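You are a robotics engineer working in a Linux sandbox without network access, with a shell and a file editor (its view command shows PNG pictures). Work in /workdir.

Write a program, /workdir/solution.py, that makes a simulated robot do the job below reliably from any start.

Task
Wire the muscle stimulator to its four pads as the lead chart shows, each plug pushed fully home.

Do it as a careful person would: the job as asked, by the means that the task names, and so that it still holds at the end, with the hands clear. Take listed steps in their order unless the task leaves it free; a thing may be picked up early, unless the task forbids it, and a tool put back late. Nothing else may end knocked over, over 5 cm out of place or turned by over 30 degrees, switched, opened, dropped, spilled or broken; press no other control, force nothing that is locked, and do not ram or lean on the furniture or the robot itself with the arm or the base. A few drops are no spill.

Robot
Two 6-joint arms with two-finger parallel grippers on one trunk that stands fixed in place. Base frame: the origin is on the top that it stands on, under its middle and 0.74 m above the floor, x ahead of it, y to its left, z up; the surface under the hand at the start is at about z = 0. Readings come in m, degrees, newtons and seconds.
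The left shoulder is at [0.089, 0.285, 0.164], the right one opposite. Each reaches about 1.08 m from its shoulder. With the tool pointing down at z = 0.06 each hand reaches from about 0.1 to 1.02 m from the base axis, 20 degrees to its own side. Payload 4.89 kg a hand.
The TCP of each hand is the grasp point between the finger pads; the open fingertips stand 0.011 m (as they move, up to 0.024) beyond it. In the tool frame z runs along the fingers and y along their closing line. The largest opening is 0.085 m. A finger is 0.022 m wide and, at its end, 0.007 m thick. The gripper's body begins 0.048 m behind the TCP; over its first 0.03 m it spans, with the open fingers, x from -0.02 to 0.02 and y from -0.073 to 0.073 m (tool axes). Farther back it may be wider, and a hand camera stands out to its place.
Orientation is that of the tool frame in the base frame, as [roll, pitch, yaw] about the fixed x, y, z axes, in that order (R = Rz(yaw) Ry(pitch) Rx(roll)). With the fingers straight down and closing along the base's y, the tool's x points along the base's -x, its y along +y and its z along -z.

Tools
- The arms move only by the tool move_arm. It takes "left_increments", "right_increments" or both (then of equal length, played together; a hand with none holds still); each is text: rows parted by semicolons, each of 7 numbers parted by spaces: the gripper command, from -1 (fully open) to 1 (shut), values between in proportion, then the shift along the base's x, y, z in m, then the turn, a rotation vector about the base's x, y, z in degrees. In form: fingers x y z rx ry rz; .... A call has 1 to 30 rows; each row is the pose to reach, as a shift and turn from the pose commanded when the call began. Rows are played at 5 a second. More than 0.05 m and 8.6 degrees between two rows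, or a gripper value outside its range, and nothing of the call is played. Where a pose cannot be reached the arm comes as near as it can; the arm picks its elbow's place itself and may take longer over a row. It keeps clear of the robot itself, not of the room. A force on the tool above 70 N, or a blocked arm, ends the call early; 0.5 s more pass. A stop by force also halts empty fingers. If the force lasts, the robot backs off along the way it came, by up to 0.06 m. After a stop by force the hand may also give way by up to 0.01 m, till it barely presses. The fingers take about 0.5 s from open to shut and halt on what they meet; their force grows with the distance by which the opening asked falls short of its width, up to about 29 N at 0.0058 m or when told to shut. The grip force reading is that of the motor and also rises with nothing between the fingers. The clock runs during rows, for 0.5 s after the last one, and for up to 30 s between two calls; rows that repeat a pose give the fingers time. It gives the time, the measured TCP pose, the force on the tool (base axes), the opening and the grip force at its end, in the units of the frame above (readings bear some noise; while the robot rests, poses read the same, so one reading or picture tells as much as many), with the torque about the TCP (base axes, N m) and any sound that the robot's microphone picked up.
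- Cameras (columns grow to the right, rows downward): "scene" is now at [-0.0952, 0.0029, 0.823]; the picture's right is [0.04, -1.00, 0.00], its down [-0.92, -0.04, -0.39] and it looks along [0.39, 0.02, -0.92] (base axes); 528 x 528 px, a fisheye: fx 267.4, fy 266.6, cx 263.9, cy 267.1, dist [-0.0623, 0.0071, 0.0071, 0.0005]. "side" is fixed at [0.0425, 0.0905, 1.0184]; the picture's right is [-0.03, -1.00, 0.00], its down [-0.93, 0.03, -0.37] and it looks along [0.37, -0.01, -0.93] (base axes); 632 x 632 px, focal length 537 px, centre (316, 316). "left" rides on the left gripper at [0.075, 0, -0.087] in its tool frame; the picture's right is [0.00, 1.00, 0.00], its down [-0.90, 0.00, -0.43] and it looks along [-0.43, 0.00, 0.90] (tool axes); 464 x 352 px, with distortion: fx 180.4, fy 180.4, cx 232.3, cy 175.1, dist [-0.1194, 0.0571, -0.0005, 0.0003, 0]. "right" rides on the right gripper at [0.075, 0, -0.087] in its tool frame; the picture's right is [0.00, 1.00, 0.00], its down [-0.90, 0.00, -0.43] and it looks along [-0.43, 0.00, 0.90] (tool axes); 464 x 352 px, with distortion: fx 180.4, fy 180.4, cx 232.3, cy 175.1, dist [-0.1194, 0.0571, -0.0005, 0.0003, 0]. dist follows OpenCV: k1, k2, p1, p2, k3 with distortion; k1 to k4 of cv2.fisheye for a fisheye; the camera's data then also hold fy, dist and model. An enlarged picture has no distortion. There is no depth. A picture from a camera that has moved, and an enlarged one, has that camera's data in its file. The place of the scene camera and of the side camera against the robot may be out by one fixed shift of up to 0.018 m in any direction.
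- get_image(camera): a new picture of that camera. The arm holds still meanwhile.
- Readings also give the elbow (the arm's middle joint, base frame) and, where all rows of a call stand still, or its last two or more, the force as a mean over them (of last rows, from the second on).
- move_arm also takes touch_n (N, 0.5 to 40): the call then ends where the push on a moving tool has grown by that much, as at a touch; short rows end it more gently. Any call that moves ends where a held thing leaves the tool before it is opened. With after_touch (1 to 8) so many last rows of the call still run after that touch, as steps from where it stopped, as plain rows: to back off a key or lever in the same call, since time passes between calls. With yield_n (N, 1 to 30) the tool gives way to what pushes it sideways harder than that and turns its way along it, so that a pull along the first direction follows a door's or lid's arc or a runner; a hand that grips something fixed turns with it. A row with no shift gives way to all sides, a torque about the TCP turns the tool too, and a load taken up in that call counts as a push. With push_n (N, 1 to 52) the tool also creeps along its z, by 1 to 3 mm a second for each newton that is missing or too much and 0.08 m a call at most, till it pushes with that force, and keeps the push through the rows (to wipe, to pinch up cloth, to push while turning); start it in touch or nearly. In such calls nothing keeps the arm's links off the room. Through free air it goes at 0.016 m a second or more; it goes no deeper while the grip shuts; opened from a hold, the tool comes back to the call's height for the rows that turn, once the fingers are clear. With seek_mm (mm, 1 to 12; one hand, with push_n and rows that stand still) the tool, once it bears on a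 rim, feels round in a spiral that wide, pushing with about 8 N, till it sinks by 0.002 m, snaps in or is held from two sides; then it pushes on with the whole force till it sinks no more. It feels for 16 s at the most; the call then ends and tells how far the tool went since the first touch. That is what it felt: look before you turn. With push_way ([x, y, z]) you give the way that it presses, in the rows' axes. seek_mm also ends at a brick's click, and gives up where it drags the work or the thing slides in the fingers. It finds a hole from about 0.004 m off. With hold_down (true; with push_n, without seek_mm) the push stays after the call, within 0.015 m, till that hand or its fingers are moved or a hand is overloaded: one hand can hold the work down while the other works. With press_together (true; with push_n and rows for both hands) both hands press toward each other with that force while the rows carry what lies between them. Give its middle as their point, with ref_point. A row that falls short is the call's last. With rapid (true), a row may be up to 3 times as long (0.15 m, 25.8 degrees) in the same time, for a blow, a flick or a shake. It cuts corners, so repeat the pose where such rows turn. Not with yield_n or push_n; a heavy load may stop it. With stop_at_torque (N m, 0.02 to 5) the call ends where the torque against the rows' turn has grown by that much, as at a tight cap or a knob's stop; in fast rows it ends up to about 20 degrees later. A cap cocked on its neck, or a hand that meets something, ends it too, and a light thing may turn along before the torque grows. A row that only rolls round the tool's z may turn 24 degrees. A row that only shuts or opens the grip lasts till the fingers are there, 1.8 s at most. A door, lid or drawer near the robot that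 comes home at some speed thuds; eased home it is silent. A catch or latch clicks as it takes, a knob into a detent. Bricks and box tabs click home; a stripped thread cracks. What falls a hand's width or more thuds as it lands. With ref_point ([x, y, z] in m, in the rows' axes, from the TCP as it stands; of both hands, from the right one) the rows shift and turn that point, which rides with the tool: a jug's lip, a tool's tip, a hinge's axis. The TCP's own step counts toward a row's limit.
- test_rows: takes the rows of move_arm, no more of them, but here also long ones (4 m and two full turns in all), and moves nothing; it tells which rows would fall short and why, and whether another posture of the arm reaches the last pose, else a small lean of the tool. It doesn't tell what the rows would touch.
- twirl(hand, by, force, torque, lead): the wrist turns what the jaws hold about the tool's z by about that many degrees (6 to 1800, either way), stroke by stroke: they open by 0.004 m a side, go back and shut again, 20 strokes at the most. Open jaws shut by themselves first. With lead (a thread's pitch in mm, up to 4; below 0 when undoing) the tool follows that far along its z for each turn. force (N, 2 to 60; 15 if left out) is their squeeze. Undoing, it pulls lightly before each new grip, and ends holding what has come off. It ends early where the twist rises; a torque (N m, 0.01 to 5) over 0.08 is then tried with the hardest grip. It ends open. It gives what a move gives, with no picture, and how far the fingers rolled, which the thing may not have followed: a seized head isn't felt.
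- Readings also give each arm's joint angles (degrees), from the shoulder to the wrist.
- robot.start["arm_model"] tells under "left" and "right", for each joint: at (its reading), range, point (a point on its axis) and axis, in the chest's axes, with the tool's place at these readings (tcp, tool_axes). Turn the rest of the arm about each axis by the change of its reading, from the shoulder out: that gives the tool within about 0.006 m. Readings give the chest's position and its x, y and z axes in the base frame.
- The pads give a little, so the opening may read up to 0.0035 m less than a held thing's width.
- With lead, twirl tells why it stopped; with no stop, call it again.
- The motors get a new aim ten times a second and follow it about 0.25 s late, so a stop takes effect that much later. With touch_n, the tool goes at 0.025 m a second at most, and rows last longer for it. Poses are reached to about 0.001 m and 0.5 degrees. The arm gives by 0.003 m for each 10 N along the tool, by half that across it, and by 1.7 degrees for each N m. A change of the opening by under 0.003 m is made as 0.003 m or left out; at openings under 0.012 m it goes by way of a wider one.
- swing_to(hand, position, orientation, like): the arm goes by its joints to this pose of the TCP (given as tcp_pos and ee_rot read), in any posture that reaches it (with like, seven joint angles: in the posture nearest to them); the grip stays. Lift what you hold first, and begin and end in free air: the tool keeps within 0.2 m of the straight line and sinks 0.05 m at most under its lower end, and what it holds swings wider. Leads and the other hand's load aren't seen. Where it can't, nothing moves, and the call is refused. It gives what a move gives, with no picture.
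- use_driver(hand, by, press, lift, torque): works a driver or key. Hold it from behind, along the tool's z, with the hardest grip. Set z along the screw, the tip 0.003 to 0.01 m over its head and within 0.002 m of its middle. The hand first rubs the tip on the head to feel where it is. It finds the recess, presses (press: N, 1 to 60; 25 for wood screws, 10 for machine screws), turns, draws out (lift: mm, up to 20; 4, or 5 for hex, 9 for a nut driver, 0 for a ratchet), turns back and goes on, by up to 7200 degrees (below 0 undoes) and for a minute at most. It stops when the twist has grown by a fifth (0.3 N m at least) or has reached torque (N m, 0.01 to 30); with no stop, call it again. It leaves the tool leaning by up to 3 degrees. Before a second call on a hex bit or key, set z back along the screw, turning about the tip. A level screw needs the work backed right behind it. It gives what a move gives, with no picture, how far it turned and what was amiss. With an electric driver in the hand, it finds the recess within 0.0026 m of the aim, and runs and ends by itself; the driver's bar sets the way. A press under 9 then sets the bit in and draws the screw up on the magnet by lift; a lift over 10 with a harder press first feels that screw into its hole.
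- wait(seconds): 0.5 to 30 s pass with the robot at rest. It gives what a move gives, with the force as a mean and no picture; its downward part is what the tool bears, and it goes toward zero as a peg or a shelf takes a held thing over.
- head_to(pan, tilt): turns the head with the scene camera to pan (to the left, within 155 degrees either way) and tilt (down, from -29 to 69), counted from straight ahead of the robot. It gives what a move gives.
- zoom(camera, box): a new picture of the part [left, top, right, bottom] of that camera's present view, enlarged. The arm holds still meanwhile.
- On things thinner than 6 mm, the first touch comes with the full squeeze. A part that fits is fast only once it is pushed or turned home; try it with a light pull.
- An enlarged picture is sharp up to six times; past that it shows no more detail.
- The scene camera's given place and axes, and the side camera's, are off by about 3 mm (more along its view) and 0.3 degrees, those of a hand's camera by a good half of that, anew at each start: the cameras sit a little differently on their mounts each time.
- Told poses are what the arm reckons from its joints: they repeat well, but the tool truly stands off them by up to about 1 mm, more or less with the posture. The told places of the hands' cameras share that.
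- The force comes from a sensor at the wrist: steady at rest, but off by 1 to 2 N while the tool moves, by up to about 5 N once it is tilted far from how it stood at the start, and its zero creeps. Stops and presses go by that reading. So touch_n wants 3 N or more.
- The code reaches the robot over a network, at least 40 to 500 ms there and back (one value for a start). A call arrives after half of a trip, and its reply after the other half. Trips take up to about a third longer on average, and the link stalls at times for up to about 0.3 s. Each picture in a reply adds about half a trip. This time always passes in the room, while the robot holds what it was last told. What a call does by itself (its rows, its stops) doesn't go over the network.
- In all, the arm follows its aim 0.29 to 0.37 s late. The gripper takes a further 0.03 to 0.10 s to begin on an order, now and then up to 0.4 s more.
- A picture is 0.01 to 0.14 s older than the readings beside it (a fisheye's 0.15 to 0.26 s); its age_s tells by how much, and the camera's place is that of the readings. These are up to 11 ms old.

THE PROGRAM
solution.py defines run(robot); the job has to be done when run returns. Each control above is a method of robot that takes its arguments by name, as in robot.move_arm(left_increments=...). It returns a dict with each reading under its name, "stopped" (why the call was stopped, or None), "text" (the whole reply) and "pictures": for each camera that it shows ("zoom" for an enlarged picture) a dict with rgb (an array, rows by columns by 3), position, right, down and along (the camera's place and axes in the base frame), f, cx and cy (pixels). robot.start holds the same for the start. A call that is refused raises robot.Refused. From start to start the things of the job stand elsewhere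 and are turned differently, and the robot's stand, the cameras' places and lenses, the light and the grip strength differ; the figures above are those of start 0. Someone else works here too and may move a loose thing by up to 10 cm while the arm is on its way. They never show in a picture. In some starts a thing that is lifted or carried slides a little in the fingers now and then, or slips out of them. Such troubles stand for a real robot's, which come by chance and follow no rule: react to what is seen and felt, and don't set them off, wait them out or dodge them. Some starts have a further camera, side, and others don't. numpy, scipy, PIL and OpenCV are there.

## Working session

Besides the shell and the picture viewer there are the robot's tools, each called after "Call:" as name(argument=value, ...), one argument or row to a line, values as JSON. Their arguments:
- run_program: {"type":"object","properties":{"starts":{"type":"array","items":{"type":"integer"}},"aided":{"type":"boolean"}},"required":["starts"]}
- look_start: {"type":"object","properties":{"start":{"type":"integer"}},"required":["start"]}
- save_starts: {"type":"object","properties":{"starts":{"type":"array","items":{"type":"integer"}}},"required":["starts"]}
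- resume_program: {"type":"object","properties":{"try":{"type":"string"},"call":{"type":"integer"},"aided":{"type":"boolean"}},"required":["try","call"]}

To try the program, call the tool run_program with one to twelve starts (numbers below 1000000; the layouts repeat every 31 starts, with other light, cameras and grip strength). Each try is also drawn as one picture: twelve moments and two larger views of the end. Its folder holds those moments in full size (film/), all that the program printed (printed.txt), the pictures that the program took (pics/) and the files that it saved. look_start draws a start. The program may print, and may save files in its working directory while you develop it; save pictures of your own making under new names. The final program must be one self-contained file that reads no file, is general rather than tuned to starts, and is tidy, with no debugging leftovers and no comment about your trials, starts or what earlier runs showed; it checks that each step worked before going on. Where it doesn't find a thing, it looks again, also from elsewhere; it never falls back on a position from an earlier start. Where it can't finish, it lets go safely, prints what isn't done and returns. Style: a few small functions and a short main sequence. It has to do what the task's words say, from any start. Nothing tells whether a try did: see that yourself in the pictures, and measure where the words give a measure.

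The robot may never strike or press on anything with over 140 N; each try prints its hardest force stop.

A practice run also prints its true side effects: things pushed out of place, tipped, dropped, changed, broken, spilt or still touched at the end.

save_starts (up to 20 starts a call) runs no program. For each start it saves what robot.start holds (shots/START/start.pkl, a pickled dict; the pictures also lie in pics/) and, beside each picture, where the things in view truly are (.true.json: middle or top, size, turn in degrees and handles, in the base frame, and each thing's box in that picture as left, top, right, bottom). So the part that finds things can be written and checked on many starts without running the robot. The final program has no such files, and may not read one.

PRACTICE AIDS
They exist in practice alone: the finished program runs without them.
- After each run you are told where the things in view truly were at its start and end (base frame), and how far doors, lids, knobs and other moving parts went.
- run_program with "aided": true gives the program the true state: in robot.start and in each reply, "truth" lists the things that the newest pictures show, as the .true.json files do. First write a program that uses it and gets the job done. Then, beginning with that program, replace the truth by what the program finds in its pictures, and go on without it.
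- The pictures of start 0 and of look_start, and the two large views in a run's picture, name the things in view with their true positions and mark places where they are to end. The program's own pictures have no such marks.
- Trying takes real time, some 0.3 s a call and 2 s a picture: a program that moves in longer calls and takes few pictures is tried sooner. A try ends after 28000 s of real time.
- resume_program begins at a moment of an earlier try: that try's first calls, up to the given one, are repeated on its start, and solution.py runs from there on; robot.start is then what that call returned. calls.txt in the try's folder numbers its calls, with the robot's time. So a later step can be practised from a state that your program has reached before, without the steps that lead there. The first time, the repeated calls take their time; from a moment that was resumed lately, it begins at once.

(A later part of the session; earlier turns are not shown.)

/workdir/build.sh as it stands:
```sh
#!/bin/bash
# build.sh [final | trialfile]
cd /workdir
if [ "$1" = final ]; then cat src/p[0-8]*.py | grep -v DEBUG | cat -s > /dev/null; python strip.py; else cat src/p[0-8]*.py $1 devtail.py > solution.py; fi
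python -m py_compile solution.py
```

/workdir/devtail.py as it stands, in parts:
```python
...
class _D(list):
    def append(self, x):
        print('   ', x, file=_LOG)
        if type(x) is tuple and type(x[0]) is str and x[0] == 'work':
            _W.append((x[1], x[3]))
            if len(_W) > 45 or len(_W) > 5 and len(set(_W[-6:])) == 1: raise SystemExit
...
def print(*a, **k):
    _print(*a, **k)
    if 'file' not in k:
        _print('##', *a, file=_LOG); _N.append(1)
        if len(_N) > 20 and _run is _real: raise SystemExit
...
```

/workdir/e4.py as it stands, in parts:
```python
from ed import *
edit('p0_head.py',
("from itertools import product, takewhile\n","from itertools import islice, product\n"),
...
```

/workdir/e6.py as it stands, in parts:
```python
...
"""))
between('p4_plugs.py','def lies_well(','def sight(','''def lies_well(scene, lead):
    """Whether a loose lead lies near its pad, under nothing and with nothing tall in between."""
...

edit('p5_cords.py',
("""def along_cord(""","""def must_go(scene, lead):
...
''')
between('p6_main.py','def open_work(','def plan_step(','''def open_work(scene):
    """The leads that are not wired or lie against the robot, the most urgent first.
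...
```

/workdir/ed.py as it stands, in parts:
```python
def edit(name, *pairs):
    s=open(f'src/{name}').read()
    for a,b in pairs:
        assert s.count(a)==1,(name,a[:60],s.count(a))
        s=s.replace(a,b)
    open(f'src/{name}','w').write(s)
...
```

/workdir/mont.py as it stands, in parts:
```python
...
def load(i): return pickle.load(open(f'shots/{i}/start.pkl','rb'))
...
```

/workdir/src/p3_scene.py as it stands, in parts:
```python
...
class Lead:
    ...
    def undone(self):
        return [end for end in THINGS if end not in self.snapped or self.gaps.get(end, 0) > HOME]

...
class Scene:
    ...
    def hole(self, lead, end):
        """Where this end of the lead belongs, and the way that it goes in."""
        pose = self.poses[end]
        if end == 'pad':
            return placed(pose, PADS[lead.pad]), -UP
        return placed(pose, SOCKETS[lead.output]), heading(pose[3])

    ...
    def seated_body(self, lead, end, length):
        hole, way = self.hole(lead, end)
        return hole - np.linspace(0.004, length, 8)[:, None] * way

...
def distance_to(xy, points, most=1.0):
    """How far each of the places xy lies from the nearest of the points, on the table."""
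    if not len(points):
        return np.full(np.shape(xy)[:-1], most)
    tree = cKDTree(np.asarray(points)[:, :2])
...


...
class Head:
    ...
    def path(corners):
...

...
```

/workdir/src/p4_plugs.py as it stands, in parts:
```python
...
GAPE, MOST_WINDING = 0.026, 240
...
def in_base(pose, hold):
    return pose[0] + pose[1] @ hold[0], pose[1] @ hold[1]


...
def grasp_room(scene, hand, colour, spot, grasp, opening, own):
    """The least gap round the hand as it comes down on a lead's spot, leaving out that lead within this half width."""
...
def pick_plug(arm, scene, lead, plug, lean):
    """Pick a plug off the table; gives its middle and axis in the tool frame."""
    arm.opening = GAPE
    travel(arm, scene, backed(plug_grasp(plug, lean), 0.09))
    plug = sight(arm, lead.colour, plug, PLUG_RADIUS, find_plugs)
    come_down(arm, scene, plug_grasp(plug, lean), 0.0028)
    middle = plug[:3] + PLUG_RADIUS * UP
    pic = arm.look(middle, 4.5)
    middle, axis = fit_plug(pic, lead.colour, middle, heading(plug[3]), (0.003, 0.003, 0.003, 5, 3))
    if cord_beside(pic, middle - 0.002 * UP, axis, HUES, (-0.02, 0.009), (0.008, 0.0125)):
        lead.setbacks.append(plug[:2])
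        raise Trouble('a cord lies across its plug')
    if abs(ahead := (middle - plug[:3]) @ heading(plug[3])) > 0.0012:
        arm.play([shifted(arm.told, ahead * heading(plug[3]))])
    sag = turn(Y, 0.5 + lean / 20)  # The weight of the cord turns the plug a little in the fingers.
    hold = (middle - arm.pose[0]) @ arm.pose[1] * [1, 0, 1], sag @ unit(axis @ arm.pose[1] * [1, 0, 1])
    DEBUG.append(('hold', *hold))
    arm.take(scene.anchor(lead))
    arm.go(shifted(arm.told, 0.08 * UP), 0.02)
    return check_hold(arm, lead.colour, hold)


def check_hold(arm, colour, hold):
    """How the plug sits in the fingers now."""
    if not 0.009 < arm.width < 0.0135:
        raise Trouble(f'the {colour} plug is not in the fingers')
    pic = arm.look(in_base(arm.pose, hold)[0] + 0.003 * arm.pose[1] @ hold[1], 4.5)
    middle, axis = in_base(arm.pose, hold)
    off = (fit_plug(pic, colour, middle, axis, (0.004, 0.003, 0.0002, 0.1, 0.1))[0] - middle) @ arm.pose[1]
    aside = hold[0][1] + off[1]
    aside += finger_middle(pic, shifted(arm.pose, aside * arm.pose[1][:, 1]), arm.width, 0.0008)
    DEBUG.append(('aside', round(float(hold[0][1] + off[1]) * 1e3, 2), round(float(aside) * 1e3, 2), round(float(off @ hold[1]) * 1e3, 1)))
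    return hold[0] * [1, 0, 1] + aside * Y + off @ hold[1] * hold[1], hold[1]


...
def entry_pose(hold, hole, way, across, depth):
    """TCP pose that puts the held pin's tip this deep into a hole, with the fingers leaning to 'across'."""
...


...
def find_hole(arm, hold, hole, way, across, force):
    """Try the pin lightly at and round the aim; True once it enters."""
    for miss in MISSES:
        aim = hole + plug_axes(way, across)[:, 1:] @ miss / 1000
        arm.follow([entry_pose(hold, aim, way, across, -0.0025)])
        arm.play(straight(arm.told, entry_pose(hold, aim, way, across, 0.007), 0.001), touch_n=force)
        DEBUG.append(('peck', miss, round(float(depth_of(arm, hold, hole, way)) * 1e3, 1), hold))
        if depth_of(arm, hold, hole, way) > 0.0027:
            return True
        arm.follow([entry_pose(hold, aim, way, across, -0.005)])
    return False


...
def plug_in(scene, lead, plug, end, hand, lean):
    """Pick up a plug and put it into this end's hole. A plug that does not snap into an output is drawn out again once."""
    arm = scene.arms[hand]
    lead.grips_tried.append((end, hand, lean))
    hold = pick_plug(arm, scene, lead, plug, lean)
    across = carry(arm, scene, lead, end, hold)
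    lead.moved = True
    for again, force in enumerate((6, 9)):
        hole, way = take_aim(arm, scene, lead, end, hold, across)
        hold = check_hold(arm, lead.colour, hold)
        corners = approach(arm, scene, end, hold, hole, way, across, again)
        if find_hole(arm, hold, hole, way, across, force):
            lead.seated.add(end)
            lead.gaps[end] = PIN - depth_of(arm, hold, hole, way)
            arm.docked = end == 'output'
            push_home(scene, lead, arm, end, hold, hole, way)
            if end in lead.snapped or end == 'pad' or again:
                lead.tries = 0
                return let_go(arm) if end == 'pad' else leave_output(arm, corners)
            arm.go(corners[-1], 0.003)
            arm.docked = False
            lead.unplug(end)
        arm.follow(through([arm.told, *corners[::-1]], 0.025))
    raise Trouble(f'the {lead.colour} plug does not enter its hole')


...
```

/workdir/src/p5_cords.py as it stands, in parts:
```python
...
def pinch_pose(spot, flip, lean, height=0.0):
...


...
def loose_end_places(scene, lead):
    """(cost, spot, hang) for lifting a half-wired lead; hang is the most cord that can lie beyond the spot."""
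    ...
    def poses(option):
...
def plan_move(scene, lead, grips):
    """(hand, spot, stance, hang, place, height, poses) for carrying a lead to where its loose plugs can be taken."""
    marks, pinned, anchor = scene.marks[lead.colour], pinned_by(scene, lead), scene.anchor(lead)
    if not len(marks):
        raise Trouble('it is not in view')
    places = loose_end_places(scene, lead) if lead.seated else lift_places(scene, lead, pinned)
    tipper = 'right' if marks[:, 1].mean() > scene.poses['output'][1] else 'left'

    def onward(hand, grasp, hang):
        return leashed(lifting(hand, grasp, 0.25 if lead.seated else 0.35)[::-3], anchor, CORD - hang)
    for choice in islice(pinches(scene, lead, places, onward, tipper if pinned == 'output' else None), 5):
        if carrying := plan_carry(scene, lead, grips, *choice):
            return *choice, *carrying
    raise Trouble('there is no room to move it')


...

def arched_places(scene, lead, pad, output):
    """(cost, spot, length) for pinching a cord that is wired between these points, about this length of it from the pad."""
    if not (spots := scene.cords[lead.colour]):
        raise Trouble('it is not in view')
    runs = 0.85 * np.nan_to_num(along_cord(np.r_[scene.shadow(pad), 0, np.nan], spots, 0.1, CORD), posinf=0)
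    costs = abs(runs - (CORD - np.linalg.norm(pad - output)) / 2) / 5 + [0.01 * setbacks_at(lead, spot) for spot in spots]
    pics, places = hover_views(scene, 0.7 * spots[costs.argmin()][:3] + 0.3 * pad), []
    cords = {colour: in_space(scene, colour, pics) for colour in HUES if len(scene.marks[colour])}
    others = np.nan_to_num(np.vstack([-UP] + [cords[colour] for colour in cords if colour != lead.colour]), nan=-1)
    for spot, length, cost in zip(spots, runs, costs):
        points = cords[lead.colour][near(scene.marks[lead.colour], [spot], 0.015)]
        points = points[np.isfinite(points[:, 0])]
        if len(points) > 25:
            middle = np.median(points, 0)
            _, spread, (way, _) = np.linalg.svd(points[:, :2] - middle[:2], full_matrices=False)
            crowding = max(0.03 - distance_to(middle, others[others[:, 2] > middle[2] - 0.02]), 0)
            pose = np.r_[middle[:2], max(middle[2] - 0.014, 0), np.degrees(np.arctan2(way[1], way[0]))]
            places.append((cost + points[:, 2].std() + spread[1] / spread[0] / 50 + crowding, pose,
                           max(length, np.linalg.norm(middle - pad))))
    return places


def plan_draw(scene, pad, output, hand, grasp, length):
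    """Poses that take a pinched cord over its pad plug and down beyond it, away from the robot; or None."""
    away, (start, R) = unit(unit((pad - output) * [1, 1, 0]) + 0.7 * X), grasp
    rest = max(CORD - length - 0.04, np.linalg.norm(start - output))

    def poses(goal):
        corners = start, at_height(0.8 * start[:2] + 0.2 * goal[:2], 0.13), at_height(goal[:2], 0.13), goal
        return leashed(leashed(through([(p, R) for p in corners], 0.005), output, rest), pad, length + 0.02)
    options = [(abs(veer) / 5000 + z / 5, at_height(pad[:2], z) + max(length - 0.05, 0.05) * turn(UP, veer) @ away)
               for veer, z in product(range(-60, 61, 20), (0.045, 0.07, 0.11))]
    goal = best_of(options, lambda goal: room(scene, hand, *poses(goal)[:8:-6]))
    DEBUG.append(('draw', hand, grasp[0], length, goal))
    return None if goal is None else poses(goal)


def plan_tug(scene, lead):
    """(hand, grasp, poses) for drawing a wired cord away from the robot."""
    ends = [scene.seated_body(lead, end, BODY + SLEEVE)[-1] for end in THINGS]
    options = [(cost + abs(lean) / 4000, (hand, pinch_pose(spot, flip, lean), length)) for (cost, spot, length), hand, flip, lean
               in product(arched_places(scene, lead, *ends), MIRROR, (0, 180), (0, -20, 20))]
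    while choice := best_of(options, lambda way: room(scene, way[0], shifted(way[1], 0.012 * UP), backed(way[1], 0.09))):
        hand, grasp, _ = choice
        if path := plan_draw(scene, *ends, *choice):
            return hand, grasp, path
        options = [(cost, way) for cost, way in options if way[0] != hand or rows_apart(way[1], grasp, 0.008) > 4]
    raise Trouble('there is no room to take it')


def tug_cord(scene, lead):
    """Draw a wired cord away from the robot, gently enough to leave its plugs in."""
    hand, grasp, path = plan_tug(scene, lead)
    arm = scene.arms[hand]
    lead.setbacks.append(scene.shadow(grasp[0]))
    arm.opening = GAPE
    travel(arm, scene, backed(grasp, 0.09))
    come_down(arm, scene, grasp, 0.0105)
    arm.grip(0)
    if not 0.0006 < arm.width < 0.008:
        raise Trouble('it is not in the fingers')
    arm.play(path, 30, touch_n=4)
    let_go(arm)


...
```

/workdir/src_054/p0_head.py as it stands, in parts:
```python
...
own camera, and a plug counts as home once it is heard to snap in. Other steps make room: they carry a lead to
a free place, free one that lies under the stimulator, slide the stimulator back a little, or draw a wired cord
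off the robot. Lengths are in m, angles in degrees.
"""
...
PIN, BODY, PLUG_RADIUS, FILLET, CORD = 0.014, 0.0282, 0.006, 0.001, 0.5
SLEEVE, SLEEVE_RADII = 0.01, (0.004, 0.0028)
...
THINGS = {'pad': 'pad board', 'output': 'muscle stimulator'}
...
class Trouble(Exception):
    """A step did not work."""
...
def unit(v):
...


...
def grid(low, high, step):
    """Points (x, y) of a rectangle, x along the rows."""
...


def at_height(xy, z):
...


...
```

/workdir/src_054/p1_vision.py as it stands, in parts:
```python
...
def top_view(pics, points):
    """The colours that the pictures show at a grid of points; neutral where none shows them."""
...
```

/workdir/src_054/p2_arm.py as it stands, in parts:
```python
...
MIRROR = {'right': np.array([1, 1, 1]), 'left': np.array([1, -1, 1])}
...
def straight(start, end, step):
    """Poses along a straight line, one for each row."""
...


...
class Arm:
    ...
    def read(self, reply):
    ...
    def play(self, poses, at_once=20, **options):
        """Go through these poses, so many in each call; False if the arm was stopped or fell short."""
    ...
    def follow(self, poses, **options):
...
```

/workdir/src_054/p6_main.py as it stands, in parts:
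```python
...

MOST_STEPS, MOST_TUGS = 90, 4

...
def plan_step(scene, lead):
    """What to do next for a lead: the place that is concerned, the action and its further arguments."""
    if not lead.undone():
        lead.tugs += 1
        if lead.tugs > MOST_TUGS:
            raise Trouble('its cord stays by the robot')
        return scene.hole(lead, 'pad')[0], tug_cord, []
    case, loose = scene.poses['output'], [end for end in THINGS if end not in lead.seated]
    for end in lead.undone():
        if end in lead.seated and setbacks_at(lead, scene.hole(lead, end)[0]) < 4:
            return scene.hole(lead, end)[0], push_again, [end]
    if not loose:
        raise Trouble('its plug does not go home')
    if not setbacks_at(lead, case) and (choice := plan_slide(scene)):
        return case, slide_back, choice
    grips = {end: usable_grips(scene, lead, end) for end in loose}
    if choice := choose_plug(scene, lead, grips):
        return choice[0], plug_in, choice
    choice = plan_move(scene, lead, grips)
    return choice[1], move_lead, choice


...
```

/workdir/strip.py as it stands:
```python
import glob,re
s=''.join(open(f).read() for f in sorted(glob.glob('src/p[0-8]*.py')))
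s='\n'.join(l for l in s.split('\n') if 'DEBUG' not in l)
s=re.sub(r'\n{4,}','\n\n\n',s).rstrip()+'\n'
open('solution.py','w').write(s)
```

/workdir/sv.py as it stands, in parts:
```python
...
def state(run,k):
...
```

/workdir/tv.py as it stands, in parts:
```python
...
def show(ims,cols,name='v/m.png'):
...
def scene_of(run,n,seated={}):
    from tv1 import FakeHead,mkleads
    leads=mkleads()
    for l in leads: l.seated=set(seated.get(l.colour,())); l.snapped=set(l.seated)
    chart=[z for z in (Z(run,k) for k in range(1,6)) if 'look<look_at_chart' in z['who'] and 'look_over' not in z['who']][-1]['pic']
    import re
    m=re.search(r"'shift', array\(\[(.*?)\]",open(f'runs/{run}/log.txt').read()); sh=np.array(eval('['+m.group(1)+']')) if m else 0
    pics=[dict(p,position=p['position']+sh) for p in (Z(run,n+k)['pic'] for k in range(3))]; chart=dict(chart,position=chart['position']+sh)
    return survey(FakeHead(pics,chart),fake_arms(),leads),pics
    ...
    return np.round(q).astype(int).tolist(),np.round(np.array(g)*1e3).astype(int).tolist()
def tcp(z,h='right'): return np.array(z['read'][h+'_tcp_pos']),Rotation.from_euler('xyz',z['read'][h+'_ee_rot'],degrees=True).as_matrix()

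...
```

```bash
cd /workdir && cat tv.py | head -30; cat > holds.py <<'EOF'
from tv import *
import re,glob,os,pickle
out=[]
for run in sorted(os.listdir('runs')):
    if run<'042' or not os.path.exists(f'runs/{run}/log.txt'): continue
    L=open(f'runs/{run}/log.txt').read().split('\n')
    lens=[float(re.search(r'\(([-\d.e]+)\)\)',l).group(1)) for l in L if "('lens'" in l]
    if len(lens)<2: continue
    lens=dict(zip(MIRROR,lens)); hold=None
    for i,l in enumerate(L):
        if "('work'" in l: w=eval(l.strip().replace('array','np.array')); colour=w[1]; arg=w[-1]; nth=0
        if "('hold'" in l: hold=eval(l.strip().replace('array','np.array'))[1:]
        if re.search(r' z\d+ .*check_hold',l):
            k=int(re.search(r' z(\d+)',l).group(1)); d=pickle.load(open(f'runs/{run}/z{k:03d}.pkl','rb')); h=d['cam']; r=d['read']
            pose=np.array(r[h+'_tcp_pos']),Rotation.from_euler('xyz',r[h+'_ee_rot'],degrees=True).as_matrix()
            pic=dict(d['pic'],position=d['pic']['position']+lens[h]*pose[1][:,1])
            tr=None
            if d['truth']:
                P=[t for t in d['truth'] if t['name']==colour+' plug']
                if P:
                    m,a=in_base(pose,hold); t=min(P,key=lambda t:np.linalg.norm(np.array(t['centre'])-m))
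                    ax=[s1*np.array([np.sin(np.radians(t['tilt']))*np.cos(np.radians(t['yaw']+o)),np.sin(np.radians(t['tilt']))*np.sin(np.radians(t['yaw']+o)),s2*np.cos(np.radians(t['tilt']))]) for s1 in (1,-1) for s2 in (1,-1) for o in (0,90)]
                    tr=((np.array(t['centre'])-pose[0])@pose[1], max(ax,key=lambda v:v@a)@pose[1], t['tilt'])
            after=[x for x in L[i+1:i+60]]
            pecks=[]
            for x in after:
                if "'work'" in x or 'check_hold' in x: break
                if "'peck'" in x: pecks.append(float(re.search(r"'peck', \([^)]*\), ([-\d.]+)",x).group(1)))
            out.append(dict(run=run,k=k,pic=pic,pose=pose,hold=hold,colour=colour,arg=arg,nth=nth,truth=tr,pecks=pecks)); nth+=1
            if "('aside'" in L[i+2]:
                _,a1,a2,al=eval(L[i+2].strip()); hold=(hold[0]*[1,0,1]+a2/1e3*Y+al/1e3*hold[1],hold[1])
pickle.dump(out,open('holds.pkl','wb')); print(len(out),sum(o['truth'] is not None for o in out))
EOF
./build.sh; python holds.py
```

```text
import pickle,time,glob
exec(''.join(open(f).read() for f in sorted(glob.glob('src/p[0-8]*.py'))))
np.set_printoptions(precision=1,suppress=True,linewidth=200)
def P(run,n): return pickle.load(open(f'runs/{run}/{n}.pkl','rb'))
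def survey_data(i):
    D=[P(f'012_start{i}',f's{k}') for k in (0,1,2,3)]; T={}
    for d in D:
        for t in d['truth']: T[(t['name'],tuple(t['centre']))]=t
    return [d['pic'] for d in D[1:]],list(T.values())
def show(ims,cols,name='v/m.png'):
    ims=[np.uint8(np.clip(i,0,255)) for i in ims]; ims=[np.dstack([i]*3) if i.ndim==2 else i for i in ims]
    H=max(i.shape[0] for i in ims);W=max(i.shape[1] for i in ims)
    ims=[cv2.copyMakeBorder(i,0,H-i.shape[0]+2,0,W-i.shape[1]+2,0) for i in ims]
    while len(ims)%cols: ims.append(ims[0]*0)
    cv2.imwrite(name,np.vstack([np.hstack(ims[i:i+cols]) for i in range(0,len(ims),cols)])[...,::-1])
def vis(V): return np.exp(V)*150-12
def Z(run,n): return P(run,f'z{n:03d}')
def scene_of(run,n,seated={}):
    from tv1 import FakeHead,mkleads
    leads=mkleads()
    for l in leads: l.seated=set(seated.get(l.colour,())); l.snapped=set(l.seated)
    chart=[z for z in (Z(run,k) for k in range(1,6)) if 'look<look_at_chart' in z['who'] and 'look_over' not in z['who']][-1]['pic']
    import re
    m=re.search(r"'shift', array\(\[(.*?)\]",open(f'runs/{run}/log.txt').read()); sh=np.array(eval('['+m.group(1)+']')) if m else 0
    pics=[dict(p,position=p['position']+sh) for p in (Z(run,n+k)['pic'] for k in range(3))]; chart=dict(chart,position=chart['position']+sh)
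    return survey(FakeHead(pics,chart),fake_arms(),leads),pics
def gaps(scene,hand,pose):
    q=inverse(hand,pose)
    if q is None: return None
    (_, links, base), tool = forward(hand, q), hand_balls(pose); balls = np.vstack([tool, links])
619 419
```

```bash
cd /workdir && cat > q.py <<'EOF'
from tv import *
H=pickle.load(open('holds.pkl','rb'))
def pitch(a): return np.degrees(np.arctan2(a[2],a[0]))
rows=[]
for o in H:
    if o['truth'] is None: continue
    c,a,t=o['truth']; h=o['hold']
    # truth centre is of the whole 52 mm plug: body middle + 2 mm along
    d=c-0.002*a-h[0]; n=np.cross(h[1],Y)
    rows.append((o['arg'][0]=='output',o['nth'],pitch(a)-pitch(h[1]),np.degrees(np.arcsin(a[1])),d@h[1]*1e3,d@n*1e3,o['arg'][2],len(o['pecks'])))
    if abs(rows[-1][2])>4: print(o['run'],o['k'],o['arg'],o['nth'],np.round(rows[-1][2:6],1),o['pecks'])
R=np.array(rows,float)
for e in (0,1):
    for n in (0,1):
        S=R[(R[:,0]==e)&(np.minimum(R[:,1],1)==n)]
        print(e,n,len(S),'pitch',np.percentile(S[:,2],[2,10,50,90,98]),'yaw',np.percentile(S[:,3],[2,50,98]),'along',np.percentile(S[:,4],[2,10,50,90,98]),'across',np.percentile(S[:,5],[2,10,50,90,98]))
print([ (o['run'],o['k'],o['arg'],o['pecks']) for o in H if len(o['pecks'])>2])
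EOF
python q.py
```

```text
047_start107 84 ('pad', 'right', 48) 0 [4.8 1.2 0.9 2.8] []
052_start138 81 ('output', 'left', -20) 1 [ -7.7 -12.6   2.9  -0.6] [4.1]
052_start81 42 ('pad', 'right', 42) 0 [ 4.8  6.   1.6 -1.7] []
0 0 99 pitch [0.3 1.1 2.  3.1 4. ] yaw [-2.9 -0.   2.1] along [-2.1 -1.4  0.4  2.3  3.5] across [-3.2 -1.6  0.8  2.8  5.1]
0 1 102 pitch [-2.9 -1.9 -0.   1.9  2.9] yaw [-2.8 -0.   2.8] along [-2.2 -1.2  0.4  2.2  3.2] across [-2.6 -1.5  0.7  3.1  5.5]
1 0 108 pitch [-1.  -0.5  0.5  1.8  2. ] yaw [-4.6 -0.   1.8] along [-2.2 -1.1  0.5  2.3  3.2] across [-3.2 -1.6  0.1  2.7  4.6]
1 1 110 pitch [-2.6 -1.1  0.   1.4  2. ] yaw [-5.   0.2  2.5] along [-1.8 -0.8  0.6  2.2  3.3] across [-3.5 -1.8  0.2  2.2  4.5]
[('042_start13', 57, ('pad', 'right', 48), [1.8, 0.6, 4.7]), ('042_start15', 50, ('output', 'right', 7), [2.6, 0.1, 4.5]), ('042_start15', 73, ('pad', 'right', 48), [1.8, 0.6, 4.7]), ('042_start16', 78, ('pad', 'left', 42), [1.6, 0.4, 5.5]), ('042_start16', 145, ('output', 'left', -5), [-1.3, -0.6, -1.6, -1.6, -1.4, 3.6]), ('042_start18', 27, ('pad', 'right', 42), [2.3, 1.0, 5.0]), ('042_start18', 37, ('output', 'left', 7), [1.0, 0.0, 3.9]), ('042_start45', 38, ('pad', 'right', 48), [1.1, -0.2, 4.2]), ('042_start45', 48, ('output', 'left', -5), [-2.4, -2.3, -2.1, -2.2, -2.1, -0.2, -1.9]), ('042_start45', 65, ('pad', 'right', 48), [0.4, 0.2, 2.5, 0.3, 0.6, 0.2, 4.6]), ('042_start45', 103, ('pad', 'right', 48), [-0.1, -0.2, -0.3, -0.2, -0.2, -0.1, 1.4]), ('042_start45', 106, ('pad', 'right', 48), [-0.6, -0.8, -0.8, -0.9, -1.1, -0.8, 6.3]), ('042_start45', 130, ('pad', 'right', 42), [1.0, 0.4, 4.9]), ('042_start51', 79, ('output', 'left', 7), [1.8, 1.5, -0.4, 3.9]), ('045_start13', 37, ('output', 'left', 7), [1.6, -0.2, 5.0]), ('045_start13', 56, ('pad',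 'right', 42), [1.8, 1.0, 5.2]), ('045_start13', 81, ('output', 'right', 7), [0.9, -0.4, 4.1]), ('045_start13', 90, ('pad', 'left', 48), [1.6, 0.1, 6.2]), ('045_start36', 77, ('pad', 'left', 48), [1.3, -0.0, 5.5]), ('045_start37', 29, ('pad', 'left', 48), [1.9, 1.0, 5.2]), ('045_start37', 48, ('pad', 'left', 48), [1.5, 0.3, 3.7]), ('045_start37', 58, ('output', 'left', -20), [0.2, 2.1, -0.9, -0.8, 3.0]), ('045_start37', 67, ('pad', 'left', 48), [1.6, 1.0, 5.4]), ('045_start37', 77, ('output', 'left', 16), [1.5, -0.6, -0.7, 0.7, 0.5, -0.5, -0.7]), ('045_start37', 93, ('pad', 'right', 36), [0.7, 0.8, 4.9]), ('045_start44', 27, ('pad', 'left', 48), [1.5, 0.3, 5.6]), ('045_start44', 51, ('pad', 'right', 42), [1.0, 0.2, 4.8]), ('045_start44', 63, ('output', 'right', 7), [1.7, -0.3, 4.0]), ('045_start50', 40, ('pad', 'right', 48), [2.0, 0.6, 5.2]), ('045_start50', 113, ('output', 'right', 7), [2.1, 1.4, 4.3]), ('045_start50', 127, ('pad', 'left', 48), [1.8, 0.4, 5.9]), ('045_start82', 29, ('pad', 'left', 48), [1.3, 0.0, 5.3]), ('045_start82', 107, ('pad', 'right', 48), [1.1, 0.4, 4.7]), ('046_start113', 64, ('pad', 'left', 36), [2.3, 1.3, 4.7]), ('046_start113', 74, ('output', 'left', 7), [-1.7, -1.5, -1.6, -1.6, -1.6, -0.1, -1.2]), ('046_start113', 76, ('output', 'left', 7), [-1.8, -1.8, -0.6, -0.7, -0.5, 5.0]), ('046_start113', 153, ('output', 'right', -5), [-1.0, -2.0, -2.2, -2.2, -2.3, 1.2, -2.3]), ('046_start32', 56, ('pad', 'left', 48), [1.5, -0.1, 3.0]), ('046_start32', 75, ('pad', 'left', 48), [-0.2, 0.5, -0.1, -0.0, -0.0, 4.5]), ('046_start35', 75, ('pad', 'left', 48), [0.9, 0.8, 5.6]), ('046_start35', 99, ('pad', 'left', 42), [2.5, 0.5, 1.7, 5.1]), ('046_start35', 111, ('output', 'right', 7), [0.6, 0.0, -0.7, -0.7, -0.7, 3.6]), ('046_start40', 104, ('pad', 'left', 36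), [1.5, 0.4, 5.0]), ('046_start41', 42, ('output', 'right', 16), [0.8, -0.0, 4.2]), ('046_start41', 51, ('pad', 'right', 42), [2.0, 0.4, 4.8]), ('046_start41', 70, ('pad', 'right', 48), [2.6, 0.4, 4.8]), ('046_start41', 80, ('output', 'right', 16), [1.3, -0.1, 4.0]), ('046_start41', 94, ('pad', 'left', 48), [1.5, 1.0, 4.5]), ('046_start76', 123, ('pad', 'right', 36), [1.7, 0.5, 4.9]), ('047_start107', 56, ('output', 'left', 7), [1.1, -0.3, 4.2]), ('047_start107', 58, ('output', 'left', 7), [1.2, 0.6, 5.1]), ('047_start107', 102, ('output', 'left', -5), [-0.0, 0.2, -1.5, -1.3, 3.1]), ('047_start107', 162, ('pad', 'left', 42), [1.4, 1.6, 0.6, 1.7, 1.9, 0.3, 0.5]), ('047_start144', 97, ('pad', 'left', 36), [1.9, 0.4, 5.4]), ('048_start22', 21, ('pad', 'left', 48), [2.0, 0.7, 5.3]), ('048_start22', 31, ('output', 'left', 7), [-1.0, -1.0, -0.9, -1.1, -0.9, 0.1, -0.8]), ('048_start22', 33, ('output', 'left', 7), [-1.0, -0.8, -0.7, -0.7, -0.8, 5.0]), ('048_start22', 47, ('pad', 'left', 42), [0.7, 0.2, 4.7]), ('048_start22', 95, ('pad', 'left', 36), [2.1, 1.8, 5.4]), ('048_start23', 21, ('pad', 'right', 48), [1.0, 0.3, 4.7]), ('048_start23', 45, ('pad', 'right', 36), [0.8, 0.2, 4.8]), ('048_start23', 90, ('pad', 'right', 55), [1.3, 0.2, 4.3]), ('048_start24', 29, ('pad', 'right', 48), [0.2, 0.1, 1.4, 0.0, 0.1, 0.2, 4.1]), ('048_start24', 63, ('pad', 'left', 55), [2.0, 0.5, 5.1]), ('048_start24', 155, ('output', 'right', 7), [1.8, 0.6, 4.1]), ('048_start25', 131, ('pad', 'left', 42), [1.3, 0.5, 4.7]), ('048_start25', 193, ('output', 'left', -12), [-2.6, -1.9, -2.0, -2.2, -2.2, 3.0]), ('048_start26', 48, ('pad', 'left', 48), [2.3, 0.4, 4.8]), ('048_start26', 58, ('output', 'left', 16), [1.0, 0.3, 3.7]), ('048_start26', 91, ('pad', 'right', 48), [1.7, 0.1, 4.6]), ('052_start138',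 90, ('pad', 'right', 42), [1.0, 0.5, 5.0]), ('052_start138', 104, ('output', 'left', 7), [1.2, 0.0, 1.3, 4.7]), ('052_start175', 44, ('pad', 'left', 42), [1.9, 0.4, 5.3]), ('052_start175', 116, ('output', 'left', -12), [-2.1, 0.0, -1.9, -2.1, -1.3, -0.7, -2.0]), ('052_start47', 45, ('output', 'left', -5), [-1.9, -0.6, -0.8, -0.6, -0.5, 5.0]), ('052_start47', 98, ('output', 'left', -12), [-0.6, 1.9, -1.8, -1.9, -1.1, -0.6, -1.7]), ('052_start47', 124, ('output', 'left', -12), [-1.2, 2.0, -1.9, -2.0, -1.9, -1.9, -2.0]), ('052_start67', 24, ('pad', 'left', 48), [1.2, 0.5, 4.6]), ('052_start67', 48, ('pad', 'left', 42), [0.3, 0.3, 2.4, 0.5, 0.3, 0.2, 4.7]), ('052_start67', 76, ('pad', 'left', 48), [1.2, 1.8, 0.1, 1.6, 0.3, 1.2, 0.4]), ('052_start68', 29, ('pad', 'left', 48), [2.0, 1.3, 5.4]), ('052_start68', 39, ('output', 'left', 16), [1.8, 0.8, 5.4]), ('052_start81', 45, ('pad', 'right', 42), [2.4, 1.0, 5.5]), ('052_start81', 109, ('pad', 'right', 42), [1.6, -0.1, 5.8]), ('054_start169', 54, ('output', 'left', 7), [1.0, -0.3, 3.7]), ('054_start169', 56, ('output', 'left', 7), [0.8, 1.6, 3.3]), ('054_start169', 65, ('pad', 'right', 42), [2.4, 0.7, 4.9]), ('054_start169', 80, ('output', 'left', 7), [1.7, -0.4, 3.5]), ('054_start169', 118, ('pad', 'left', 42), [1.1, 0.5, 5.0]), ('054_start169', 128, ('output', 'left', -5), [1.1, 0.4, 4.5]), ('054_start206', 66, ('output', 'left', -5), [-0.2, 1.4, -1.3, -1.6, -0.1, 0.3, -1.2]), ('054_start206', 120, ('output', 'left', -12), [-3.8, -3.1, -3.1, -3.0, -3.0, -3.0, -3.0]), ('054_start27', 53, ('pad', 'left', 55), [1.9, 0.5, 4.8]), ('054_start27', 72, ('pad', 'left', 48), [2.2, 0.9, 4.8]), ('054_start27', 106, ('output', 'right', 7), [2.2, 0.3, 4.6]), ('054_start28', 45, ('output', 'left', -5), [-0.1, -0.1, 1.1, -0.3, -0.1, -0.2, 3.8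]), ('054_start28', 77, ('pad', 'right', 36), [1.1, 1.2, 5.1]), ('054_start29', 31, ('pad', 'left', 48), [1.5, 0.2, 0.3, 4.7]), ('054_start29', 50, ('pad', 'left', 55), [1.4, 0.2, 6.1]), ('054_start29', 84, ('output', 'right', 7), [1.3, -0.3, 3.4]), ('054_start30', 35, ('pad', 'left', 36), [1.2, 0.3, 4.8]), ('054_start30', 59, ('pad', 'left', 48), [0.2, 0.5, 1.5, 0.3, 0.3, 0.5, 4.9]), ('054_start30', 83, ('pad', 'left', 36), [1.0, 1.2, 2.2, 2.5, 1.2, 1.2, 1.1]), ('054_start30', 99, ('output', 'left', -5), [0.8, -0.2, 3.8]), ('054_start30', 113, ('pad', 'left', 36), [1.7, 0.8, 5.4])]
```

```bash
cd /workdir && cat > q.py <<'EOF'
from ed import *
edit('p4_plugs.py',('''        arm.follow([entry_pose(hold, aim, way, across, -0.0025)])
        arm.play(straight(arm.told, entry_pose(hold, aim, way, across, 0.007), 0.001), touch_n=force)
''','''        before, within = (entry_pose(hold, aim, way, across, depth) for depth in (-0.005, 0.007))
        arm.follow([before])
        arm.play(straight(arm.told, within, 0.001), touch_n=force)
'''),('''        arm.follow([entry_pose(hold, aim, way, across, -0.005)])
''','''        arm.follow([before])
'''),("if end in lead.snapped or end == 'pad' or again:","if end in lead.snapped or end == 'pad':"),
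("A plug that does not snap into an output is drawn out again once.","A plug that does not snap into an output is drawn out again."))
EOF
python q.py; cat > q.py <<'EOF'
from sv import *
sc,pics=state('054_start206',16)
print([(l.colour,l.seated) for l in sc.leads]); print(sc.plugs['yellow'],len(sc.cords['yellow']),len(sc.marks['yellow']))
step=0.0005; xy=grid((0.12,0.15),(0.42,0.6),step); v=top_view(pics,at_height(xy,0.004))
show([vis(v)[::-1,::-1]*1.1],1)
EOF
python q.py
```

```text
[('red', {'output', 'pad'}), ('blue', {'output', 'pad'}), ('yellow', {'output', 'pad'}), ('green', {'output', 'pad'})]
[] 3 1264
```

View /workdir/v/m.png

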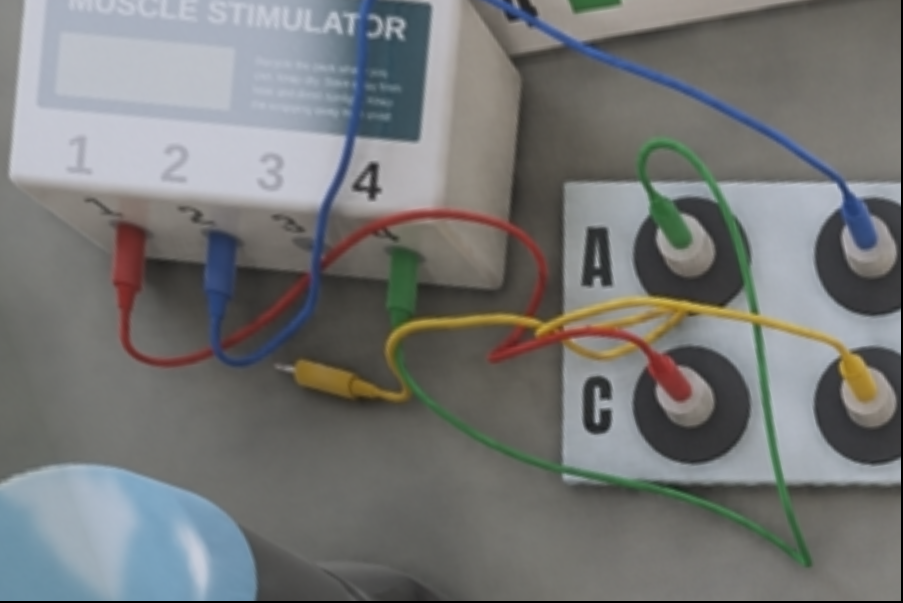

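```bash
cd /workdir && sed -n 30,60p tv.py; cat > q.py <<'EOF'
from sv import *
import re
run='054_start206'
L=open(f'runs/{run}/log.txt').read().split('\n')
i=[j for j,l in enumerate(L) if l.startswith('## yellow')][0]
Zs=[int(re.search(r' z(\d+)',L[j]).group(1)) for j in range(i) if 'look<look_over' in L[j]][-3:]
full=['pad','output']
sc,pics=scene_of(run,Zs[0],dict(red=full,blue=full,green=full,yellow=['pad']))
pickle.dump(Zs,open('q.pkl','wb'))
lead=sc.leads[2]
np.set_printoptions(precision=3)
print(sc.plugs['yellow'],sc.cords['yellow'])
print(loose_end_places(sc,lead))
for plug in sc.plugs['yellow']:
  for hand in MIRROR:
    for flip in (0,180):
      for twist in (-20,0,20):
        print(hand,flip,twist,[round(1e3*grasp_room(sc,hand,'yellow',plug,pinch_pose(plug,flip+twist,lean),GAPE,0.011)) for lean in (-50,-35,-20,0,20,35,50)])
print([l[:200] for l in L[i-8:i]])
EOF
python q.py
```

```text
    (_, links, base), tool = forward(hand, q), hand_balls(pose); balls = np.vstack([tool, links])
    g=[scene.wall - 0.005 - (balls[:, 1] + balls[:, 3]).max(), np.subtract(*np.vstack([tool[~FINGER_BALLS], links])[:, 2:].T).min() + 0.01]
    for tree, top in scene.obstacles: g.append((np.hypot(tree.query(balls[:, :2])[0], np.maximum(balls[:, 2] - top, 0)) - balls[:, 3]).min())
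    for ours, theirs, kept in ((balls[:len(tool) + 6], base, 0.036), (tool, links[-9:], 0.03),(tool, links[8:14], 0.03), (balls, scene.arms[OTHER[hand]].balls, 0.028),(balls,POST_BALLS,0)):
        g.append((cdist(ours[:, :3], theirs[:, :3]) - ours[:, 3:] - theirs[:, 3]).min() - kept)
    return np.round(q).astype(int).tolist(),np.round(np.array(g)*1e3).astype(int).tolist()
def tcp(z,h='right'): return np.array(z['read'][h+'_tcp_pos']),Rotation.from_euler('xyz',z['read'][h+'_ee_rot'],degrees=True).as_matrix()

class FakeArm(Arm):
    def __init__(s,hand): s.hand=hand; s.heard=""; s.stopped=None; s.taken_at=s.anchor=None; s.bracing=False; s.width=0.012; s.opening=GAPE; s.force=np.zeros(3); s.rows=0; s.set(forward(hand,PARK)[0])
    def set(s,pose): s.pose=s.told=pose; s.q=inverse(s.hand,pose); s.balls=arm_balls(s.hand,s.q)
    def play(s,poses,at_once=20,**o):
        s.rows+=len(poses); s.set(poses[-1]); s.force=np.array([0,0,o.get('push_n',0.)]); return True
def fake_arms(): return {h:FakeArm(h) for h in MIRROR}
check_seats=lambda *a: None
[array([ 0.233,  0.439,  0.   , 70.   ])] [array([ 0.264,  0.238,  0.008, 80.   ]), array([ 0.243,  0.3  ,  0.008, 90.   ]), array([  0.247,   0.283,   0.008, 110.   ]), array([ 0.224,  0.405,  0.   , 80.   ]), array([ 0.267,  0.253,  0.008, 80.   ]), array([ 0.269,  0.288,  0.008, 90.   ]), array([  0.255,   0.27 ,   0.008, 130.   ])]
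[(0, array([ 0.233,  0.439,  0.   , 70.   ]), 0), (np.float64(0.015975654134143612), array([ 0.224,  0.405,  0.   , 80.   ]), np.float64(0.035853924804861666))]
right 0 -20 [-1000, -1000, -1000, -31, -43, -188, -248]
right 0 0 [-1000, -1000, -1000, -1000, -1000, -1000, -1000]
right 0 20 [-1000, -1000, -1000, -31, -14, -10, -25]
right 180 -20 [-248, -188, -46, -31, -1000, -1000, -1000]
right 180 0 [-100, -67, -26, -31, -1000, -1000, -1000]
right 180 20 [-25, -10, -14, -31, -1000, -1000, -1000]
left 0 -20 [-1000, -1000, -1000, -1000, -1000, -1000, -1000]
left 0 0 [-1000, -1000, -1000, -1000, -1000, -1000, -1000]
left 0 20 [-1000, -1000, -128, -1000, -1000, -1000, -1000]
left 180 -20 [-1000, -1000, -1000, -1000, -244, -25, -36]
left 180 0 [-1000, -1000, -1000, -1000, -356, -167, -36]
left 180 20 [-1000, -1000, -1000, -1000, -403, -338, -171]
['515 z123 look<look_over<survey scene real 1289', '516 z124 look<look_over<survey scene real 1290', '517 z125 look<look_over<survey scene real 1290', "    ('pad', np.float32(0.77))", "    ('output', np.float32(0.56))", '518 z126 look<check_seats<survey scene real 1292', "    ('flat', np.float64(0.99), array([ 0.3369,  0.4401,  0.0026, -5.3586, -0.1987, -0.1713]))", "    ('seat', 'yellow', 0.05, 3.0, 0.02)"]
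```

```bash
cd /workdir && cat pre.py t15.py; sed -n '510,520p' runs/054_start206/calls.txt | cut -c1-120; grep -E "'lens'|'shift'" runs/054_start206/log.txt; grep -n "^51[2-5] " runs/054_start206/log.txt | cut -c1-100
```

```text
def read_wiring(head):
    head.chart = look_at_chart(head)
    leads = [Lead('red',0,'C',2),Lead('blue',1,'B',1),Lead('yellow',2,'D',3),Lead('green',3,'A',0)]
    for l in leads:
        l.seated = set(PRESET.get(l.colour, ('pad', 'output'))); l.snapped = set(l.seated); l.moved = bool(l.seated); l.gaps = {e: 0 for e in l.seated}
    return leads

def read_wiring(head):
    head.chart = look_at_chart(head)
    leads = [Lead('red',0,'C',2),Lead('blue',1,'B',1),Lead('yellow',2,'D',3),Lead('green',3,'A',0)]
    for l in leads:
        l.seated = set(PRESET.get(l.colour, ('pad', 'output'))); l.snapped = set(l.seated); l.moved = bool(l.seated); l.gaps = {e: 0 for e in l.seated}
    return leads
PRESET = {'blue': ['pad']}
510 1141.8 s move_arm
511 1143.5 s move_arm
512 1150.2 s move_arm
513 1155.2 s move_arm
514 1160.1 s move_arm
515 1160.4 s zoom
516 1160.8 s zoom
517 1161.1 s zoom
518 1162.2 s zoom
519 1167.0 s head_to
520 1167.2 s get_image
    ('lens', np.float64(0.0008))
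    ('lens', np.float64(-0.00125))
    ('shift', array([-0.0024, -0.0037, -0.0145]))
722:512 t1150 rise<retire<withdraw l [0.2365 0.4275 0.26  ] [-175, 12, -5] F [-0.2, -0.7, -0.7] w 0.
723:513 t1155 travel<retire<withdraw l [0.1984 0.2436 0.495 ] [175, 4, -129] F [-0.6, 0.1, 0.5] w 0.
724:514 t1160 travel<retire<withdraw l [-0.0395  0.2136  0.6719] [180, 0, 100] F [-0.1, 0.4, -0.1] w
725:515 z123 look<look_over<survey scene real 1289
```

```bash
cd /workdir && cat > q.py <<'EOF'
from ed import *
edit('p5_cords.py',
('''def arched_places(scene, lead, pad, output):
    """(cost, spot, length) for pinching a cord that is wired between these points, about this length of it from the pad."""''',
'''def arched_places(scene, lead, pad, far):
    """(cost, spot, length) for pinching a cord that runs from its pad to a far point, about this length of it from the pad."""'''),
('np.linalg.norm(pad - output)) / 2) / 5','np.linalg.norm(pad - far)) / 2) / 5'),
('''def plan_draw(scene, pad, output, hand, grasp, length):
    """Poses that take a pinched cord over its pad plug and down beyond it, away from the robot; or None."""
    away, (start, R) = unit(unit((pad - output) * [1, 1, 0]) + 0.7 * X), grasp
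    rest = max(CORD - length - 0.04, np.linalg.norm(start - output))
''','''def plan_draw(scene, lead, pad, far, hand, grasp, length):
    """Poses that take a pinched cord over its pad plug and down beyond it, away from the robot; or None."""
    away, (start, R) = unit(unit((pad - far) * [1, 1, 0]) + 0.7 * X), grasp
    rest = max(CORD - length - 0.04, np.linalg.norm(start - far)) if 'output' in lead.seated else np.inf
'''),
('0.005), output, rest), pad','0.005), far, rest), pad'),
('''    """(hand, grasp, poses) for drawing a wired cord away from the robot."""
    ends = [scene.seated_body(lead, end, BODY + SLEEVE)[-1] for end in THINGS]
''','''    """(hand, grasp, poses) for drawing a cord that sits in its pad away from where its other end is."""
    ends, marks = [scene.seated_body(lead, end, BODY + SLEEVE)[-1] for end in THINGS], scene.marks[lead.colour]
    if 'output' not in lead.seated and len(marks):
        ends[1] = at_height(marks[distance_to(marks, ends[:1]).argmax()], 0)
'''),
('plan_draw(scene, *ends, *choice)','plan_draw(scene, lead, *ends, *choice)'),
('''    """Draw a wired cord away from the robot, gently enough to leave its plugs in."""
''','''    """Draw a cord out beyond its pad, gently enough to leave its plugs in."""
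    lead.tugs += 1
'''))
edit('p6_main.py',
('''    if not lead.undone():
        lead.tugs += 1
        if lead.tugs > MOST_TUGS:
            raise Trouble('its cord stays by the robot')
        return scene.hole(lead, 'pad')[0], tug_cord, []
    case, loose = scene.poses['output'], [end for end in THINGS if end not in lead.seated]
''','''    case, loose = scene.poses['output'], [end for end in THINGS if end not in lead.seated]
    tug = scene.hole(lead, 'pad')[0], tug_cord, []
    if not lead.undone():
        if lead.tugs >= MOST_TUGS:
            raise Trouble('its cord stays by the robot')
        return tug
'''),
('''    choice = plan_move(scene, lead, grips)
    return choice[1], move_lead, choice
''','''    if choice := plan_move(scene, lead, grips):
        return choice[1], move_lead, choice
    if loose != ['output'] or lead.tugs >= MOST_TUGS:
        raise Trouble('there is no room to move it')
    return tug
'''),('MOST_STEPS, MOST_TUGS = 90, 4','MOST_STEPS, MOST_TUGS = 90, 5'))
edit('p5_cords.py',('''            return *choice, *carrying
    raise Trouble('there is no room to move it')
''','''            return *choice, *carrying
    return None
'''),('for carrying a lead to where its loose plugs can be taken."""','for carrying a lead to where its loose plugs can be taken; or None."""'))
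edit('p0_head.py',('''slide the stimulator back a little, or draw a wired cord
off the robot.''','''slide the stimulator back a little, or draw a cord off the
robot or out of a tight corner.'''))
EOF
python q.py; cp pre.py t16.py; echo "PRESET = {'yellow': ['pad']}" >> t16.py; ./build.sh t16.py; python lint.py 130 | tail
```

```text
shadows __getattr__ v
2228 lines 203 functions
440 157 DEBUG.append(('seat', colour, round(float(scores.max()), 2),
1226 139 DEBUG.append(('aside', round(float(hold[0][1] + off[1]) * 1e
1504 206 DEBUG.append(('pushed', round(float(depth_of(arm, hold, hole
2124 181 DEBUG.append(('work', lead.colour, lead.undone(), action.__n
2180 151 l.seated = set(PRESET.get(l.colour, ('pad', 'output'))); l.s
2204 143 if f.f_code.co_name not in ('enlarged', 'play', 'follow', 'g
2209 575 print(s.calls, f"t{out['t']:.0f}", who, h[0], np.array(out[h
2212 222 pickle.dump({'pic': pic, 'who': who, 'cam': kw['camera'], 't
```

Call:
resume_program(
  try="054_start206",
  call=514,
)

```text
start 206: the program ran to its end; ended at 1387 s after 86 calls; force stops 0; side effects: none; picture: runs/055_start206/film.png
truly, at the start (base frame, m): red lead middle [0.214, 0.085, 0.006]; red plug middle [0.081, 0.15, 0.006], turned -108.0 degrees; red plug middle [0.067, 0.106, 0.006], turned -108.0 degrees; blue lead middle [0.287, -0.014, 0.002]; blue plug middle [0.138, -0.02, 0.006], turned -79.0 degrees; blue plug middle [0.147, -0.065, 0.006], turned -79.0 degrees; yellow lead middle [0.218, 0.663, 0.002]; yellow plug middle [0.088, 0.613, 0.006], turned -76.0 degrees; yellow plug middle [0.099, 0.568, 0.006], turned -76.0 degrees; green lead middle [0.42, 0.653, 0.002]; green plug middle [0.271, 0.664, 0.006], turned -86.0 degrees; green plug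 middle [0.275, 0.619, 0.006], turned -86.0 degrees; lead chart middle [0.473, 0.238, 0.089], turned -78.0 degrees; clear tube middle [0.295, -0.175, 0.064], turned 180.0 degrees; pad board middle [0.253, 0.209, 0.014], turned -90.0 degrees
truly, at the end (base frame, m): red lead middle [0.25, 0.369, 0.046]; red plug middle [0.278, 0.516, 0.036], turned -97.0 degrees; red plug middle [0.216, 0.254, 0.04], turned -146.0 degrees; blue lead middle [0.314, 0.335, 0.069]; blue plug middle [0.29, 0.163, 0.04], turned -69.0 degrees; blue plug middle [0.274, 0.472, 0.036], turned 84.0 degrees; yellow lead middle [0.233, 0.289, 0.054]; yellow plug middle [0.231, 0.438, 0.006], turned -15.0 degrees; yellow plug middle [0.216, 0.164, 0.04], turned 67.0 degrees; green lead middle [0.203, 0.254, 0.046]; green plug middle [0.266, 0.384, 0.036], turned -94.0 degrees
```

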